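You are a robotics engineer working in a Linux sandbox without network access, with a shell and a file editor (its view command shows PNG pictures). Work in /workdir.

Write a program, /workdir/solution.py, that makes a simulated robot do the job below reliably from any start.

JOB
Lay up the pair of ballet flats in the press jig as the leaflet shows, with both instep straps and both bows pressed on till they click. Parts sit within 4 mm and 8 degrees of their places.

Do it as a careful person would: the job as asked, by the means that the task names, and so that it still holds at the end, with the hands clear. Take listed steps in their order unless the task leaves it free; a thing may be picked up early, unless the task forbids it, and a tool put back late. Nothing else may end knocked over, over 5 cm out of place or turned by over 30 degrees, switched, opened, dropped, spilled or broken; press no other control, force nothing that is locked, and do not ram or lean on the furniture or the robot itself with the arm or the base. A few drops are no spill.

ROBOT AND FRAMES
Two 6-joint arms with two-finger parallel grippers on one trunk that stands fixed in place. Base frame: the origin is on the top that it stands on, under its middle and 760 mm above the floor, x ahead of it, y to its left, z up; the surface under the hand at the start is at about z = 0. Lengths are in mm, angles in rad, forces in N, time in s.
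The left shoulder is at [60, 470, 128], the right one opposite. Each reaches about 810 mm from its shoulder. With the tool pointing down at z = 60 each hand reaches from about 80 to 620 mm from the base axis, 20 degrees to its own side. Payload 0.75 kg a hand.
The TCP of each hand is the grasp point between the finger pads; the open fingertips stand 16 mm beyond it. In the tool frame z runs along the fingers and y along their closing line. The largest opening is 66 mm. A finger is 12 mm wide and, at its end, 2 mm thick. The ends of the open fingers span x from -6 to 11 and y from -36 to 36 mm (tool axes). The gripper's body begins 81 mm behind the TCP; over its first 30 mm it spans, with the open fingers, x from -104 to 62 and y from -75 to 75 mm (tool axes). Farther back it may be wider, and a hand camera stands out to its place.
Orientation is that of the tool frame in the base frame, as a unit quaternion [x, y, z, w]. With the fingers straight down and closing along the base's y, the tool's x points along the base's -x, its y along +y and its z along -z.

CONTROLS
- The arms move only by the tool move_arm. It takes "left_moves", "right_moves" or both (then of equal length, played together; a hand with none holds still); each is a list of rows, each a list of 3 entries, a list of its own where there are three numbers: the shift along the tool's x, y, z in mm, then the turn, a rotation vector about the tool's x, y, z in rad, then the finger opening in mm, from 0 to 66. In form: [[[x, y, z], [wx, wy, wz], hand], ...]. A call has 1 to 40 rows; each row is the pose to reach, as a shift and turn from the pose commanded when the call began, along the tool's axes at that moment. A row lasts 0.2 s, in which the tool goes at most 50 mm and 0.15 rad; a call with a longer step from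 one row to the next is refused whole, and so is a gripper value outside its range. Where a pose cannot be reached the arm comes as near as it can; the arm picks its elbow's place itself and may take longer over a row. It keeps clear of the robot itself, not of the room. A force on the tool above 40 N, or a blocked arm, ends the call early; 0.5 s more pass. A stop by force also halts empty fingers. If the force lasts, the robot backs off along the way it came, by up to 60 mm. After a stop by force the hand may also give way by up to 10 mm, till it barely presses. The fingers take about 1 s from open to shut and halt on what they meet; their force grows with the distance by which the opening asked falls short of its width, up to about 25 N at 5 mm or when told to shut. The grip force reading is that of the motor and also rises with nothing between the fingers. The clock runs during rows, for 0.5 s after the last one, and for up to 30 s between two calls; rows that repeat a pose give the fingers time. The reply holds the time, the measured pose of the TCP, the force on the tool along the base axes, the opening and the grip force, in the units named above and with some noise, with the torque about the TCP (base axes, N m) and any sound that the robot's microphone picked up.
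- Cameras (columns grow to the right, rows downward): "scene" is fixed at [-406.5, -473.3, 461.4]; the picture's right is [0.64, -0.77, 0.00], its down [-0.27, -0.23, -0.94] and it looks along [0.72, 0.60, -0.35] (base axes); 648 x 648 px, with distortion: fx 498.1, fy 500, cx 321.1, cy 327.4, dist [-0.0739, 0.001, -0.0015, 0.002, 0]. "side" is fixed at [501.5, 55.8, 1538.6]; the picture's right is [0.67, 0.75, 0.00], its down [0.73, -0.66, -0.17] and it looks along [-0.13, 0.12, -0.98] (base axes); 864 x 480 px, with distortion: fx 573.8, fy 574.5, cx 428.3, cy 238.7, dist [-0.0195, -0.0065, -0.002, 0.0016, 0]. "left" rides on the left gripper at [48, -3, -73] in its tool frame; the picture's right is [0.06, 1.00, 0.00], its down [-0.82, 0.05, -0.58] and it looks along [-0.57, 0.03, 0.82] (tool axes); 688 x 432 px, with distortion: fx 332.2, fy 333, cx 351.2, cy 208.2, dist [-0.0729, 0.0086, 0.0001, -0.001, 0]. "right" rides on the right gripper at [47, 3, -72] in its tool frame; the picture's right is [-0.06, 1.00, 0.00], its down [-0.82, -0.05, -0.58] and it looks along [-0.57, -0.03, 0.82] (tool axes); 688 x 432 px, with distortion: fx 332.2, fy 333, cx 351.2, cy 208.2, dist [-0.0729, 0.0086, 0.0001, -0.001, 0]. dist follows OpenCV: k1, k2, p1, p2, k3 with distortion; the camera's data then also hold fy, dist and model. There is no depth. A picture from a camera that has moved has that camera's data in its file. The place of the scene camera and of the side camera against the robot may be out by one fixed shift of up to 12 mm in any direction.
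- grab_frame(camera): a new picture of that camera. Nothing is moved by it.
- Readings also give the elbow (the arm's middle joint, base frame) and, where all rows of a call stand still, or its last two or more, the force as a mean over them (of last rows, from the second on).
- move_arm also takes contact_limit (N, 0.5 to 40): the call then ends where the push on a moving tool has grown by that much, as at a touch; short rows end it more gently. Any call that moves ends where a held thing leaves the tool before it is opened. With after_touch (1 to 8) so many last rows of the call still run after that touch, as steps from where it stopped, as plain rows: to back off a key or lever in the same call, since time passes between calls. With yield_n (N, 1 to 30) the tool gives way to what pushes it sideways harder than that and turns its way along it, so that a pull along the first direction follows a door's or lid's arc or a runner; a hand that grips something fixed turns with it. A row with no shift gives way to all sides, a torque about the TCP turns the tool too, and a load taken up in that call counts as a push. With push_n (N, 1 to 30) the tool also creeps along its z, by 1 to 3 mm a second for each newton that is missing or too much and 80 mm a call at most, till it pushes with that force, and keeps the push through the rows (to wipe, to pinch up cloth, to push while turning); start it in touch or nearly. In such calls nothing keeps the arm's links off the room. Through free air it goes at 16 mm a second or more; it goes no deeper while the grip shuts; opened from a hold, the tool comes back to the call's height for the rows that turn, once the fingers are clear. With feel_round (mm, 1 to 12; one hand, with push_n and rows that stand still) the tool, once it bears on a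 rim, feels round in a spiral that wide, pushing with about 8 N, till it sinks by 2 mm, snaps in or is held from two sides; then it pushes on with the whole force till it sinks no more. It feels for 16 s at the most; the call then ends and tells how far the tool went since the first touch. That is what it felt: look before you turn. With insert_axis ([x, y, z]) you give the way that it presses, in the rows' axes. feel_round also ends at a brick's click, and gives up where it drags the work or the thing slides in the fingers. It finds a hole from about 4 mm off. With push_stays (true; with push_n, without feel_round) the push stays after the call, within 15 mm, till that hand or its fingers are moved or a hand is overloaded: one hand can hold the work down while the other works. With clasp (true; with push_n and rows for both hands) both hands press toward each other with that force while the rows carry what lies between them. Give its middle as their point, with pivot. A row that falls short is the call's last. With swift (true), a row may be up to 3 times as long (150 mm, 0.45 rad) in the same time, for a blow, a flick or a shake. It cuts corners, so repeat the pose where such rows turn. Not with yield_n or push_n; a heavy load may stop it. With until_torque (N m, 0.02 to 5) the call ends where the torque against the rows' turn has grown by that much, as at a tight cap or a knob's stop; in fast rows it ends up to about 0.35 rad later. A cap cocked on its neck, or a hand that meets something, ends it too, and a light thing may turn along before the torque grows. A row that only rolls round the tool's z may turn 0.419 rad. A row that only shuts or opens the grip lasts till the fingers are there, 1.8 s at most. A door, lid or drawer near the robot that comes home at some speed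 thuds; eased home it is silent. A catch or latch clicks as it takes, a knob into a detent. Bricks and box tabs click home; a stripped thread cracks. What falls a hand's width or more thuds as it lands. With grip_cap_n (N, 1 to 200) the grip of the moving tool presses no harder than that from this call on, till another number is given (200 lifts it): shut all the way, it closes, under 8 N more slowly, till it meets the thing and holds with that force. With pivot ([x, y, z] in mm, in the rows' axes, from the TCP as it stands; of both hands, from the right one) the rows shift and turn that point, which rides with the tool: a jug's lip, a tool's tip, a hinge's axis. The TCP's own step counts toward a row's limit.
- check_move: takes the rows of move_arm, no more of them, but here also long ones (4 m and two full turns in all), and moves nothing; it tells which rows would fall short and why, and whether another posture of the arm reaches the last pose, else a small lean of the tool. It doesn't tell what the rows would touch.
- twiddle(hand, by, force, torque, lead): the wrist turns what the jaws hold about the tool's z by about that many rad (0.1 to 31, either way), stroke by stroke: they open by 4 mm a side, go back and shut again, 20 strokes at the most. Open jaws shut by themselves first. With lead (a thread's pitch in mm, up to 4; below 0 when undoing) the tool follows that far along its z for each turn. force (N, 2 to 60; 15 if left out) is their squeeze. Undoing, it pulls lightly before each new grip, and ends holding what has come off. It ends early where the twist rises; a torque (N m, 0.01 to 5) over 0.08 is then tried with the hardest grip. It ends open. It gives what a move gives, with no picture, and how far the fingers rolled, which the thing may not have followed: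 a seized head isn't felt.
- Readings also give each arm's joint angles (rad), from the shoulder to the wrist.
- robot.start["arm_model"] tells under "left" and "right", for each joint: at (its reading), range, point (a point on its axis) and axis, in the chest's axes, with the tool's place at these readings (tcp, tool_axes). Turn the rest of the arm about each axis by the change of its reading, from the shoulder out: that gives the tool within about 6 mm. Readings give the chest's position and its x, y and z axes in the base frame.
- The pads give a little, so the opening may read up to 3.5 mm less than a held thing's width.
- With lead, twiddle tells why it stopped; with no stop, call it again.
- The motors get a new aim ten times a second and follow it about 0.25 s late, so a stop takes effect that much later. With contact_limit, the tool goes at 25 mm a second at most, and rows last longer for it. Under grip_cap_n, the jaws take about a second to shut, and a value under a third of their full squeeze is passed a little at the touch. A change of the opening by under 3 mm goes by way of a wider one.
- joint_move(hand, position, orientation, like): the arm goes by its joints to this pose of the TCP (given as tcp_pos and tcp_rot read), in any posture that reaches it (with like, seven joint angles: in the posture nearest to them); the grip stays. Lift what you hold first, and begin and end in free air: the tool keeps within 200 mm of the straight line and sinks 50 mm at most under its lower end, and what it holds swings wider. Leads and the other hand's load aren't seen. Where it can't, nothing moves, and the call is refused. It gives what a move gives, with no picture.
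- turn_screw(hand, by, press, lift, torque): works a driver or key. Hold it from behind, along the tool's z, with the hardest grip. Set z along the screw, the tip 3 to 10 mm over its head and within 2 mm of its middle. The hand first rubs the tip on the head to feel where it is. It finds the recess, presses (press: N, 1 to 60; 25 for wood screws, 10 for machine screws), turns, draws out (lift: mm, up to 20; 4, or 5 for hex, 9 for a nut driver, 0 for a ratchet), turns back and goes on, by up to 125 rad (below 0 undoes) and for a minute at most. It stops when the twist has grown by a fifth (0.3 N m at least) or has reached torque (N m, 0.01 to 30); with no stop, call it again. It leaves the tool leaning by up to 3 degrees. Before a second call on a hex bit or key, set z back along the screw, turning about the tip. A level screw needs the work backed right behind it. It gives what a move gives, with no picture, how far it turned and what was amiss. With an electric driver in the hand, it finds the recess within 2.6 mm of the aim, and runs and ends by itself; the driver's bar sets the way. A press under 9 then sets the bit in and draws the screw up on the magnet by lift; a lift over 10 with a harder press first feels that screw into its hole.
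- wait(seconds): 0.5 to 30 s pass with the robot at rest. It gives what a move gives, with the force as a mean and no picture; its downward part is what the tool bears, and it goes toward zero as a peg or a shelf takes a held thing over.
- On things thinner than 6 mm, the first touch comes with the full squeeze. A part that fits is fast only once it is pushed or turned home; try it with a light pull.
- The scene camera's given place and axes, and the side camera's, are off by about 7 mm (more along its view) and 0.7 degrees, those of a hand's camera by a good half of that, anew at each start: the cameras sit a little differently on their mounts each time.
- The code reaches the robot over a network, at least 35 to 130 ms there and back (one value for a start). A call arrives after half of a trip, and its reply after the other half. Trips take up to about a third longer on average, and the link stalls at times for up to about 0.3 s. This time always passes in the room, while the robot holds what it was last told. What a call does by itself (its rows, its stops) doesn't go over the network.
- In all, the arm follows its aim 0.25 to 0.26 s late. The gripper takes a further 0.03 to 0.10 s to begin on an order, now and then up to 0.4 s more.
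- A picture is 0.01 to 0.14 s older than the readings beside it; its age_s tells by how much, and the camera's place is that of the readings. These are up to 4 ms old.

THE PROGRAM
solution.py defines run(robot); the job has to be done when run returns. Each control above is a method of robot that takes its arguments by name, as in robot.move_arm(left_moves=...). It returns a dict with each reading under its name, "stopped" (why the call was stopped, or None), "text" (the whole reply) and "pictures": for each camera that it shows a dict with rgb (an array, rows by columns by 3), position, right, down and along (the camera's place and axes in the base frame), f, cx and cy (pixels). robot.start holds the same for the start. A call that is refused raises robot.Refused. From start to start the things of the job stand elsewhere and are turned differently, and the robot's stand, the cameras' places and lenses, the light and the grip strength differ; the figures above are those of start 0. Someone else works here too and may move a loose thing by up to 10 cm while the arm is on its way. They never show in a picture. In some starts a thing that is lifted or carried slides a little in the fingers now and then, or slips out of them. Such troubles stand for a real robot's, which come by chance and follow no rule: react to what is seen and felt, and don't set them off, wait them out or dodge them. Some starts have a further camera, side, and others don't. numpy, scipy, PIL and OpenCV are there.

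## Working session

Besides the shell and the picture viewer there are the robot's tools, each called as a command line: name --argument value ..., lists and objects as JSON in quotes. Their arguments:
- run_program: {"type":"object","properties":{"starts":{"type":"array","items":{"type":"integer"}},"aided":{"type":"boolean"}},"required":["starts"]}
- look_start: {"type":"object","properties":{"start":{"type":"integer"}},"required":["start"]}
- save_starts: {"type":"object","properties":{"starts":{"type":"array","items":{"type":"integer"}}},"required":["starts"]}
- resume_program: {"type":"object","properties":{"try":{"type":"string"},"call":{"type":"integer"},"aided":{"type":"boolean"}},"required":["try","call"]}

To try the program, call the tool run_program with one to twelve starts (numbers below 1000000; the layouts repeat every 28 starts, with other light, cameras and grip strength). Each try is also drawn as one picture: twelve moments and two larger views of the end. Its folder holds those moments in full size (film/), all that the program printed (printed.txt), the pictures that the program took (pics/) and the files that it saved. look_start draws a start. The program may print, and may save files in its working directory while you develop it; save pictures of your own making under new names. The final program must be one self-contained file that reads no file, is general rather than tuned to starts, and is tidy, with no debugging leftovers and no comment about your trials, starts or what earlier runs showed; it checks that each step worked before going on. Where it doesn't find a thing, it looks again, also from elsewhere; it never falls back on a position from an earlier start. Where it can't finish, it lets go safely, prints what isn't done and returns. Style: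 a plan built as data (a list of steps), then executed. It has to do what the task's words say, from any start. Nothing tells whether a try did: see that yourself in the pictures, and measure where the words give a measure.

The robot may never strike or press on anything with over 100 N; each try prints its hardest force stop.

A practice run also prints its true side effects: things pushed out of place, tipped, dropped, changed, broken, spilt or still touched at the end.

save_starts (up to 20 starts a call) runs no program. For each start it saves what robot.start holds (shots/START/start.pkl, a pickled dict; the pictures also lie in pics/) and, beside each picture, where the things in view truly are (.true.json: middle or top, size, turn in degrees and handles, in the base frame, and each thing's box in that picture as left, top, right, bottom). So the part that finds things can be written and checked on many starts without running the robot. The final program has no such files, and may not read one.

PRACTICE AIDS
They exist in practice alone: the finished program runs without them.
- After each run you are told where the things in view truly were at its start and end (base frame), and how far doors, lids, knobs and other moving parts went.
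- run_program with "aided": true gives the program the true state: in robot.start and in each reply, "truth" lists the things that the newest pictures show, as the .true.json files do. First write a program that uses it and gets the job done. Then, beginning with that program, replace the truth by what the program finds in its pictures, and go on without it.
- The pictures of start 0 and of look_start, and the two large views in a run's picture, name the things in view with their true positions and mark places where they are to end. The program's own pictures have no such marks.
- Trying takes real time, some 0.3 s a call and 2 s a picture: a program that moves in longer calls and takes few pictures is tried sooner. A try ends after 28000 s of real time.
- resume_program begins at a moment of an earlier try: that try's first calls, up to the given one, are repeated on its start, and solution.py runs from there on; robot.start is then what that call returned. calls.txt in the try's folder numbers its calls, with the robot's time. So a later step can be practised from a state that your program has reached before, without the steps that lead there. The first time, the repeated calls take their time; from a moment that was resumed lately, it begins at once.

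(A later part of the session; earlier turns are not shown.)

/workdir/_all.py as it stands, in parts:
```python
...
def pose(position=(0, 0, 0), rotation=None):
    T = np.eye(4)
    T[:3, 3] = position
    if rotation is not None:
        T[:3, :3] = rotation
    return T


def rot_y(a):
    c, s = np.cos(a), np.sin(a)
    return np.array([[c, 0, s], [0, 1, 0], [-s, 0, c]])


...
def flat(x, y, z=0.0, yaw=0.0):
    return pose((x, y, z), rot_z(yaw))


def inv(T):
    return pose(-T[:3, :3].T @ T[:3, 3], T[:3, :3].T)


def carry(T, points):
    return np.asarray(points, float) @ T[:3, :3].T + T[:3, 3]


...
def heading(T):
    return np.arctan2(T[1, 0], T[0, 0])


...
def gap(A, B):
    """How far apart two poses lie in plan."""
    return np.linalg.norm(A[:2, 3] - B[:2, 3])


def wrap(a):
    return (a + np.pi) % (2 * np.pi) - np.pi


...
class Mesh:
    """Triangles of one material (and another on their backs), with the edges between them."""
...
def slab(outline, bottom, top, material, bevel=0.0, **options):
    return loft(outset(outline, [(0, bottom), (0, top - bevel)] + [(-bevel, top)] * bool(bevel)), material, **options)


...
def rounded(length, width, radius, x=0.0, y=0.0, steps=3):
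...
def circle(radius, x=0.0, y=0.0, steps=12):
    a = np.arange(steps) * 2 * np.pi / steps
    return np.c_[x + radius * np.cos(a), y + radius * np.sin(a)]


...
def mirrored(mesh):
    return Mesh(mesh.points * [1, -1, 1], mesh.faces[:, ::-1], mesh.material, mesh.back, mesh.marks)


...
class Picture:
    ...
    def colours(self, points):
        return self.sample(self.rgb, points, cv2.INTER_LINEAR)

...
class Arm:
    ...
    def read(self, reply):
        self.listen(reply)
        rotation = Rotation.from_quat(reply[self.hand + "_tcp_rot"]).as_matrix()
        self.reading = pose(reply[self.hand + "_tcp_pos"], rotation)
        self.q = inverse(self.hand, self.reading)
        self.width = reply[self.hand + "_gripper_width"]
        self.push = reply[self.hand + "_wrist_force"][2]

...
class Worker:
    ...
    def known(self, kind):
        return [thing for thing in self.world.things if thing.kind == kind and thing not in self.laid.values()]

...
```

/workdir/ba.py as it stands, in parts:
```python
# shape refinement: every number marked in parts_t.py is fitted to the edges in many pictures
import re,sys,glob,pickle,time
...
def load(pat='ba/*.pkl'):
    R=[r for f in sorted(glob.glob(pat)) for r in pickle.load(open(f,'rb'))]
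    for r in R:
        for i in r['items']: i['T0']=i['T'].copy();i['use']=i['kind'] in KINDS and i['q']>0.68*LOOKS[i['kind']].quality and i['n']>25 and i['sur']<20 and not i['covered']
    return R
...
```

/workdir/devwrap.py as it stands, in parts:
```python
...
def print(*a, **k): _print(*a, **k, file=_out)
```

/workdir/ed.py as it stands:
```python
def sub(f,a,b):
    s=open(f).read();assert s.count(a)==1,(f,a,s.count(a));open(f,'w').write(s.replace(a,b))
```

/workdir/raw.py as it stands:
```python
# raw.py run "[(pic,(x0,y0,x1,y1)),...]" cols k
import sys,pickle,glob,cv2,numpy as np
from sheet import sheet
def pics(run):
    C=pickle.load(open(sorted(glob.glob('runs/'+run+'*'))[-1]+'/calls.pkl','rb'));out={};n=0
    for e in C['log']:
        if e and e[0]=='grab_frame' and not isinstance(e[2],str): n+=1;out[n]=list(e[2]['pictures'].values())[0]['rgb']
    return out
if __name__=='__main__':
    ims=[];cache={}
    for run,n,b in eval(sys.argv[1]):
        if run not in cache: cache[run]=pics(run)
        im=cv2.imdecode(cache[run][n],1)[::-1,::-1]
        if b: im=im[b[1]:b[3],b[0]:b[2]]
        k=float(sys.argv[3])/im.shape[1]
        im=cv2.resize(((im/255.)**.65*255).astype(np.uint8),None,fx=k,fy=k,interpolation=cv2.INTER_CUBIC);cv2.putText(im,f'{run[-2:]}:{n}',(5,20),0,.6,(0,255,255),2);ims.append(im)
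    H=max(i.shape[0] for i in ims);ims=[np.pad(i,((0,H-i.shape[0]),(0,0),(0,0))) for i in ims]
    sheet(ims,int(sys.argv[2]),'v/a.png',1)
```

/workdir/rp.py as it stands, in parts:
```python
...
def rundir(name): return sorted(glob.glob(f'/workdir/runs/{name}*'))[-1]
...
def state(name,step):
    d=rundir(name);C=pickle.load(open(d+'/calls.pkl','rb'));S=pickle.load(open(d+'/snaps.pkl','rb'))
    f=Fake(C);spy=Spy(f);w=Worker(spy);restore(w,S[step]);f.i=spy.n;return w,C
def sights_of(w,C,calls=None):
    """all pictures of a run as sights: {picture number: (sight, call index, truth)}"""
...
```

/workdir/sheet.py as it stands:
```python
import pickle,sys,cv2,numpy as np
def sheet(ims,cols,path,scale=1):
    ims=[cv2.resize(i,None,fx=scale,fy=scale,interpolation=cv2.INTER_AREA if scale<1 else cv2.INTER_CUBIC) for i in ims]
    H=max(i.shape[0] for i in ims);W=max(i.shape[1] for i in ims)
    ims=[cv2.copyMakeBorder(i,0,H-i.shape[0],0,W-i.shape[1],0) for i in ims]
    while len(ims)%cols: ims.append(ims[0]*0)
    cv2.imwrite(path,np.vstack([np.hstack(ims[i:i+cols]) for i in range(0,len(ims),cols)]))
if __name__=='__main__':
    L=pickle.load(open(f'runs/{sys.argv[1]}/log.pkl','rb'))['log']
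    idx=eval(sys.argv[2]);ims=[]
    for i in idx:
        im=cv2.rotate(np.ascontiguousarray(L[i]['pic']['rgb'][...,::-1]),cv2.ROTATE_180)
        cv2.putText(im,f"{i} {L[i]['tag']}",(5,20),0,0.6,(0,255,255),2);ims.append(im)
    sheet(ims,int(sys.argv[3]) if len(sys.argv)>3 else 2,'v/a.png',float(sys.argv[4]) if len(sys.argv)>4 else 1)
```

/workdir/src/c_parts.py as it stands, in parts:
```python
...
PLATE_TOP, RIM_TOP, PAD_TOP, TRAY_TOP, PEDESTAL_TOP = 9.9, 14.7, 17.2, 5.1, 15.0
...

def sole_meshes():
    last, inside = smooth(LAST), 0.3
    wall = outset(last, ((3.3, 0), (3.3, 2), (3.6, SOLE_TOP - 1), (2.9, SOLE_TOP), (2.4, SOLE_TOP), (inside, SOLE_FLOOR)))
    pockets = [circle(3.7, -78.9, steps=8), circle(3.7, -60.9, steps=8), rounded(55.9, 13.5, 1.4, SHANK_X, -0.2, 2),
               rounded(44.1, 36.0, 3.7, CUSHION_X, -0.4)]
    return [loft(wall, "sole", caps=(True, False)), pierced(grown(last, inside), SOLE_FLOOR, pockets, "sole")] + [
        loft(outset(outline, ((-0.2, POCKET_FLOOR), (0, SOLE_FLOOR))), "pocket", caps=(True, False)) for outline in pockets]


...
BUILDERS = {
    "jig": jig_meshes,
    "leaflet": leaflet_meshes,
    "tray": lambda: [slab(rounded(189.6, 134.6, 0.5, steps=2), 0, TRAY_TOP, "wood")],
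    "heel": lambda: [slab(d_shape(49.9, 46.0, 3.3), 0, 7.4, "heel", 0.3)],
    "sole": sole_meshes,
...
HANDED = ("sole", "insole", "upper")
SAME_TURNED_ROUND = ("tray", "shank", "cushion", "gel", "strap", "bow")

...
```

resume_program --try "014_start41" --call 49

```text
start 41: the program ran to its end; ended at 147 s after 117 calls; force stops 0; side effects: none; picture: runs/017_start41/film.png
truly, at the start (base frame, mm): low heel middle [61.0, 305.0, 7.0], turned 164.0 degrees; left cup sole middle [305.0, 350.0, 7.0], turned -93.0 degrees; steel shank middle [361.0, 538.0, 17.0], turned -88.0 degrees; forefoot cushion middle [288.0, 535.0, 17.0], turned -88.0 degrees; left insole middle [299.0, 455.0, 17.0], turned -88.0 degrees; gel heel pad middle [226.0, 533.0, 18.0], turned -88.0 degrees; left pink upper middle [114.0, 155.0, 22.0], turned -24.0 degrees; low heel middle [452.0, -75.0, 7.0], turned 155.0 degrees; right cup sole middle [345.0, -173.0, 7.0], turned -94.0 degrees; steel shank middle [254.0, -350.0, 17.0], turned -91.0 degrees; forefoot cushion middle [327.0, -351.0, 17.0], turned -91.0 degrees; right insole middle [311.0, -271.0, 17.0], turned -91.0 degrees; gel heel pad middle [389.0, -352.0, 18.0], turned -91.0 degrees; right pink upper middle [287.0, -80.0, 22.0], turned -90.0 degrees; instep strap middle [358.0, 257.0, 15.0], turned 116.0 degrees; white bow middle [488.0, 528.0, 5.0], turned -73.0 degrees
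truly, at the end (base frame, mm): low heel middle [61.0, 305.0, 7.0], turned 164.0 degrees; left cup sole middle [305.0, 350.0, 7.0], turned -93.0 degrees; steel shank middle [361.0, 538.0, 17.0], turned -88.0 degrees; forefoot cushion middle [288.0, 535.0, 17.0], turned -88.0 degrees; left insole middle [299.0, 455.0, 17.0], turned -88.0 degrees; gel heel pad middle [226.0, 533.0, 18.0], turned -88.0 degrees; left pink upper middle [114.0, 155.0, 22.0], turned -24.0 degrees; low heel middle [452.0, -75.0, 7.0], turned 155.0 degrees; right cup sole middle [345.0, -173.0, 7.0], turned -94.0 degrees; steel shank middle [254.0, -350.0, 17.0], turned -91.0 degrees; forefoot cushion middle [327.0, -351.0, 17.0], turned -91.0 degrees; right insole middle [311.0, -271.0, 17.0], turned -91.0 degrees; gel heel pad middle [389.0, -352.0, 18.0], turned -91.0 degrees; right pink upper middle [287.0, -80.0, 22.0], turned -90.0 degrees; instep strap middle [358.0, 257.0, 15.0], turned 116.0 degrees; white bow middle [488.0, 528.0, 5.0], turned -73.0 degrees
```

```bash
cd /workdir; grep -v "^     c" runs/017*/log.txt | cut -c1-200; python3 - <<'E'
import glob,cv2
from sheet import sheet
ims=[cv2.imread(f) for f in sorted(glob.glob('runs/017*/pics/*left.png'))][:4]
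sheet([i[::-1,::-1].copy() for i in ims],2,'v/a.png',0.7)
E
```

```text
TILT 45 z0 14 k 8 tip [330.47 661.09   3.58] F 2.7 15.7 lean 45.3308063870337
   pic21 c65 experiment<run tray:0.90/73/2/2 bow:0.86/45/2/2 shank:0.70/42/7/7
TILT 55 z0 21 k 10 tip [329.93 659.36   4.7 ] F 2.3 14.6 lean 55.54017454787185
   pic22 c84 experiment<run tray:0.75/126/1/1 sole:0.00/0/0/0 bow:0.80/31/0/0 shank:0.49/37/3/3
TILT 65 z0 42 k 18 tip [331.47 661.36  11.32] F 3.4 15.4 lean 65.04592400207389
   pic23 c111 experiment<run tray:0.81/170/0/0 jig:0.00/0/0/0 sole:0.50/30/0/0 insole:0.46/92/1/1 tray:0.00/0/0/0
TILT 78 z0 67 k 17 tip [330.89 660.74  37.4 ] F 2.4 12.3 lean 78.1152658305108
   pic24 c137 experiment<run tray:0.74/208/1/1 insole:0.89/59/0/0 sole:0.52/75/0/0 jig:0.00/0/0/0 cushion:0.89/47/1/1
TILT 90 z0 89 k 17 tip [330.61 660.35  59.48] F 3.4 14.3 lean 90.11104911062999
   pic25 c163 experiment<run 
END call 166 real 82 cpu 1
```

```bash
cd /workdir; cat > t12.py <<'E'
from rp import *
ims=[]
for run in ('014_start45','014_start41','014_start43'):
    w,C=state(run,('upper',1));R=pickle.load(open(rundir(run)+'/records.pkl','rb'));S=sights_of(w,C)
    c0=pickle.loads(pickle.load(open(rundir(run)+'/snaps.pkl','rb'))['upper',1])['n']
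    for side in (1,-1):
        best=[]
        for r in R:
            if r['call']<c0-30: continue
            for it in r['items']:
                if it['kind']=='tray' and it['q']>.8 and (r['camera']@it['T'])[1,3]*side>0: best.append((it['n'],r['n'],it['T']))
        if not best: continue
        best.sort(key=lambda b:-b[0]);_,n,T=best[0];P=S[n].picture
        k=2.6;xs=np.arange(-105,105,1/k);ys=np.arange(75,-75,-1/k);X,Y=np.meshgrid(xs,ys)
        im=P.colours(carry(T,np.stack([X,Y,X*0+15],-1)))[...,::-1];im=np.ascontiguousarray(np.clip((im-60)*1.5,0,255).astype(np.uint8))
        for x in range(-100,101,20):
            for y in range(-60,61,20): cv2.circle(im,(int((x+105)*k),int((75-y)*k)),1,(255,0,0),-1)
        cv2.putText(im,f'{run[-2:]} {side}',(5,20),0,.6,(0,0,255),2);ims.append(im)
sheet(ims,2,'v/a.png',1)
E
python3 t12.py
```

```text
(no output)
```

View /workdir/v/a.png

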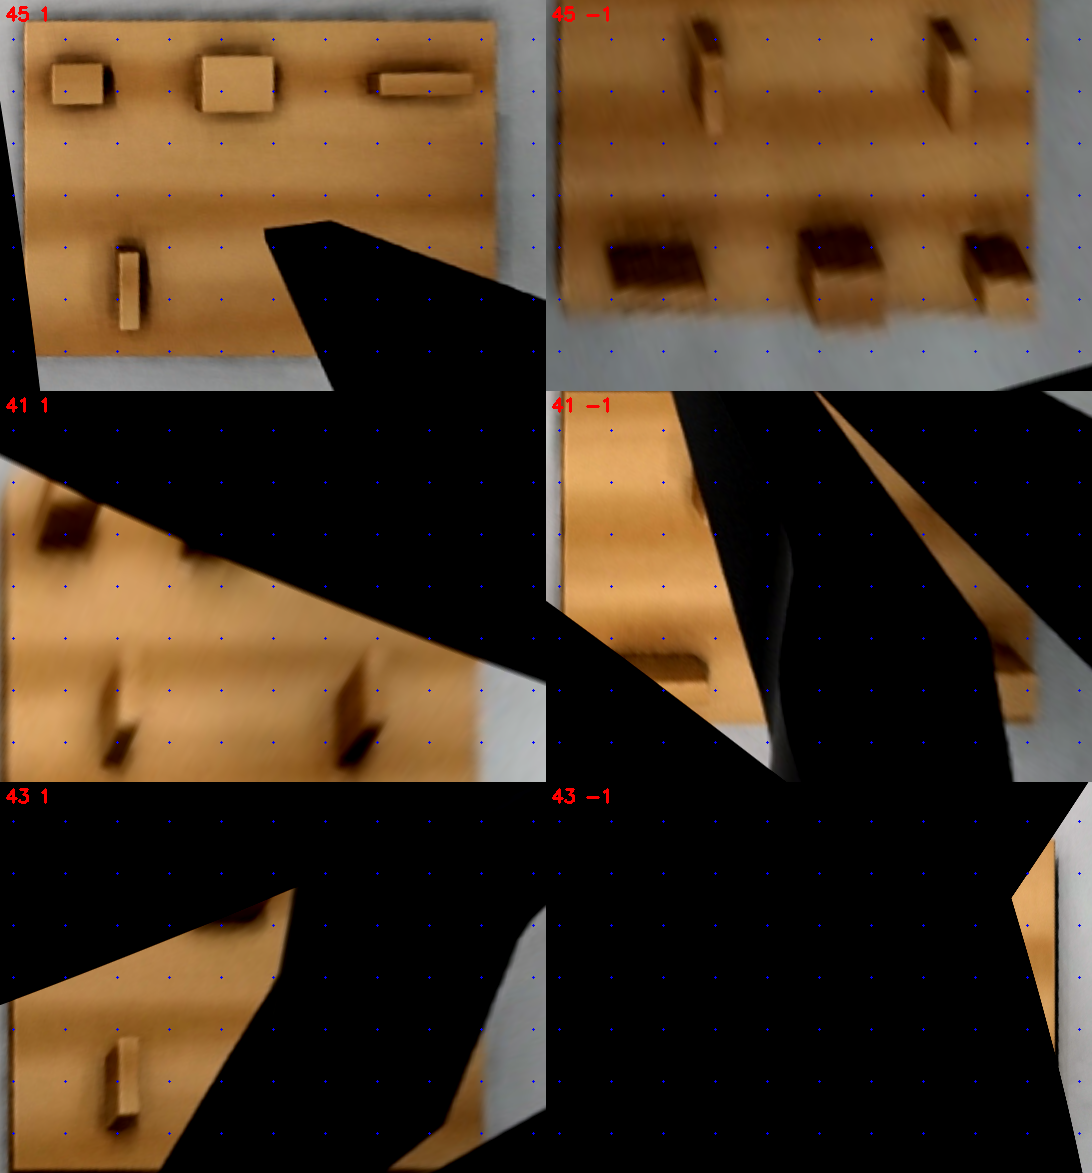

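```bash
cd /workdir; python3 - <<'E'
import pickle,glob,collections
c=collections.Counter()
for run in glob.glob('runs/014*'):
    C=pickle.load(open(run+'/calls.pkl','rb'))
    for e in C['log']:
        if e and e[0]=='grab_frame' and not isinstance(e[2],str):
            for t in e[2].get('truth') or []: c[t['name']]+=1
print(c)
E
python3 raw.py "[('013_start32',262,(200,0,420,140)),('013_start32',257,(130,60,350,200)),('013_start32',257,(330,70,550,210)),('013_start32',263,None)]" 2 640
```

```text
Counter({'low heel': 2038, 'steel shank': 2038, 'forefoot cushion': 2038, 'gel heel pad': 2038, 'left cup sole': 1019, 'left insole': 1019, 'left pink upper': 1019, 'right cup sole': 1019, 'right insole': 1019, 'right pink upper': 1019, 'instep strap': 1019, 'white bow': 1019})
```

View /workdir/v/a.png

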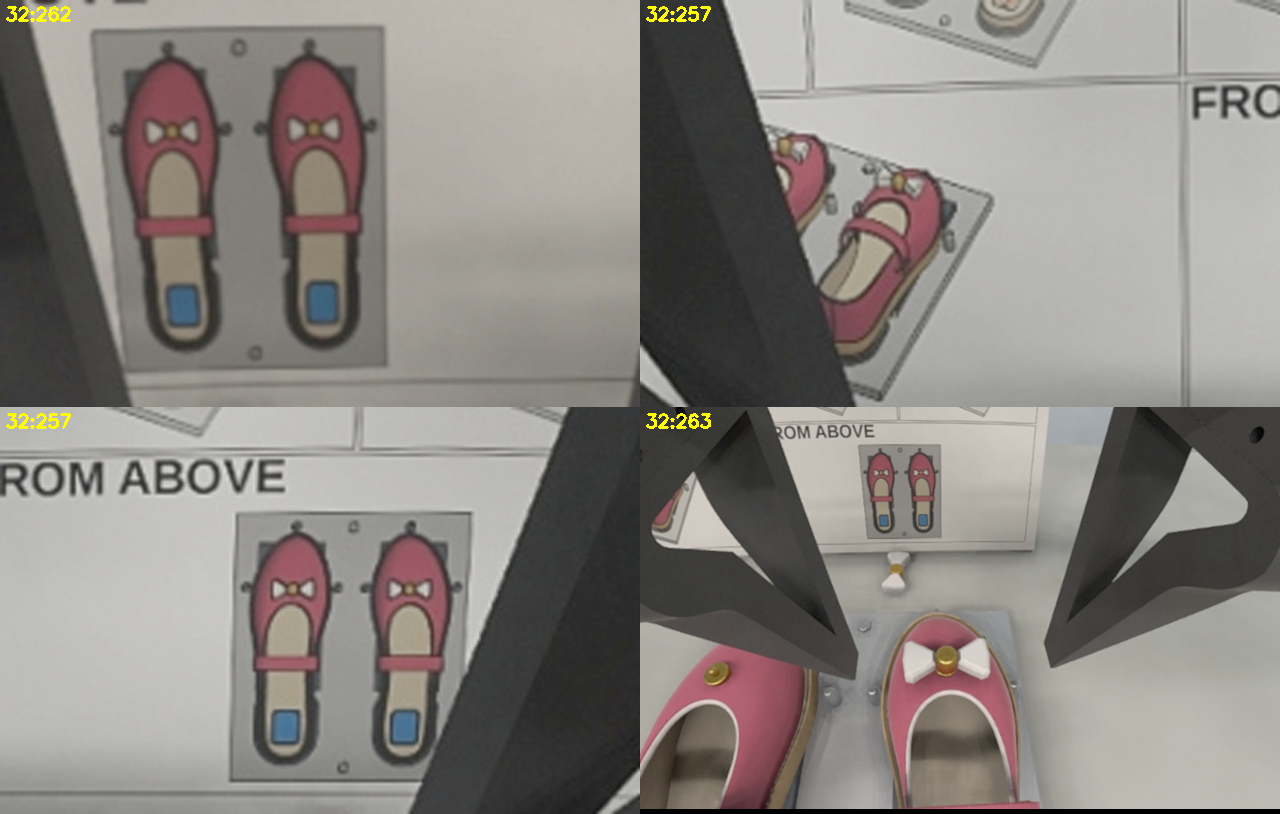

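```bash
cd /workdir; diff <(sed 's/§//g' parts_t.py) src/c_parts.py && python3 - <<'E'
from ed import sub
f='parts_t.py'
s=open(f).read()
import re
old=[l for l in s.split('\n') if l.startswith('    "tray": lambda')][0];print(old)
sub(f,old,'    "tray": tray_meshes,')
sub(f,'def sole_meshes():','''def tray_meshes():
    pedestals = ((19, 16, -75.5, 43), (28, 22, -13.5, 43), (36, 8, 59, 43), (8, 32, -55, -37), (8, 32, 42, -37))
    return [slab(rounded(189.6, 134.6, 0.5, steps=2), 0, TRAY_TOP, "wood")] + [
        slab(rounded(length, width, 0.2, x, y, 2), TRAY_TOP, PEDESTAL_TOP - 0.2, "wood", marks=False)
        for length, width, x, y in pedestals]


def sole_meshes():''')
s=open(f).read();i=s.index('SAME_TURNED_ROUND =')
open(f,'w').write(s[:i]+'''SAME_TURNED_ROUND = ("shank", "cushion", "gel", "strap", "bow")
# The parts that may topple when they fall: by how many quarter turns about their y they can then come to rest.
TOPPLES = {"heel": (1, 2), "strap": (1, 2), "bow": (1, 2)}


def resting(points, angle):
    """The pose that turns these points about y, and then sets them on the ground over the origin."""
    turned = points @ rot_y(angle).T
    return pose((-(turned[:, 0].min() + turned[:, 0].max()) / 2, 0, -turned[:, 2].min()), rot_y(angle))


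@functools.lru_cache(None)
def meshes_of(kind, side=1, topple=0):
    if topple:
        T = resting(points_of(kind), topple * np.pi / 2)
        return [Mesh(carry(T, mesh.points), mesh.faces, mesh.material, mesh.back, mesh.marks) for mesh in meshes_of(kind)]
    return BUILDERS[kind]() if side > 0 else [mirrored(mesh) for mesh in meshes_of(kind)]


@functools.lru_cache(None)
def points_of(kind, side=1, topple=0):
    return np.vstack([mesh.points for mesh in meshes_of(kind, side, topple)])
''')
E
grep -n "INSOLE_ON_TRAY" parts_t.py src/*.py; sed 's/§//g' parts_t.py > src/c_parts.py
cat > t13.py <<'E'
from rp import *
for run in range(38,46):
    w,C=state(f'014_start{run}',('heel',1))
    for tr in w.known('tray'):
        ins=min(w.known('insole'),key=lambda t:gap(t.pose,tr.pose));T=tr.pose@flat(0,0,0,0 if ins.side>0 else np.pi)
        print(run,ins.side,*[f"{k}{(inv(T)@min(w.known(k),key=lambda t:gap(t.pose,tr.pose)).pose)[:2,3].round(1)}{np.degrees(wrap(2*heading(inv(T)@min(w.known(k),key=lambda t:gap(t.pose,tr.pose)).pose))/2):.0f}" for k in ('insole','gel','cushion','shank')])
E
python3 t13.py
```

```text
    "tray": lambda: [slab(rounded(§189.6, §134.6, 0.5, steps=2), 0, TRAY_TOP, "wood")],
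parts_t.py:21:INSOLE_ON_TRAY = np.array([-5.0, -37.0])
src/c_parts.py:21:INSOLE_ON_TRAY = np.array([-5.0, -37.0])
src/h_finding.py:168:    world, T = sights[0].world, insole.pose @ flat(*-INSOLE_ON_TRAY * [1, insole.side], -PEDESTAL_TOP)
38 1 insole[ -5.1 -36.9]0 gel[-75.   43.1]0 cushion[-13.2  42.9]0 shank[61.5 43.2]0
38 -1 insole[  4.8 -37.3]-0 gel[-75.9  42.6]0 cushion[-13.6  42.7]0 shank[58.7 42.9]-0
39 1 insole[ -5. -37.]0 gel[-74.9  43.2]0 cushion[-13.   43.1]0 shank[61.5 43. ]-0
39 -1 insole[  4.9 -37.2]-0 gel[-75.6  42.2]-0 cushion[-13.7  42.4]0 shank[58.9 43. ]0
40 1 insole[ -5.  -37.2]0 gel[-75.   42.8]-0 cushion[-12.9  42.6]0 shank[59.7 42.4]0
40 -1 insole[  4.9 -37.1]-0 gel[-76.3  42.5]-0 cushion[-13.8  42.7]0 shank[59.6 43.1]0
41 1 insole[ -5.1 -36.8]0 gel[-75.2  43. ]0 cushion[-13.2  43.1]0 shank[62.1 43. ]0
41 -1 insole[  4.5 -37.3]-0 gel[-76.   42.6]0 cushion[-13.8  42.7]-0 shank[58.9 43.1]-0
42 1 insole[ -5. -37.]0 gel[-75.3  43.2]0 cushion[-13.   43.4]0 shank[61.5 43.4]0
42 -1 insole[  4.9 -37.2]-0 gel[-75.3  42.5]-0 cushion[-13.5  42.6]1 shank[59.  42.9]0
43 1 insole[ -4.9 -36.8]0 gel[-75.   42.9]1 cushion[-13.1  42.9]0 shank[60.4 43. ]-0
43 -1 insole[  5.  -37.1]-0 gel[-76.1  42.5]-0 cushion[-13.9  42.7]0 shank[59.2 43.1]-0
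44 1 insole[ -5.  -36.9]0 gel[-74.8  43. ]0 cushion[-12.9  43. ]0 shank[59.8 42.9]-0
44 -1 insole[  4.8 -37.3]-0 gel[-76.1  42.6]1 cushion[-13.6  42.6]0 shank[59.7 42.8]0
45 1 insole[ -5.  -36.8]0 gel[-74.9  43.2]-0 cushion[-12.9  43.3]0 shank[62.3 43. ]-0
45 -1 insole[  4.9 -37.1]-0 gel[-75.7  42.8]-0 cushion[-13.3  42.6]0 shank[59.2 42.9]0
```

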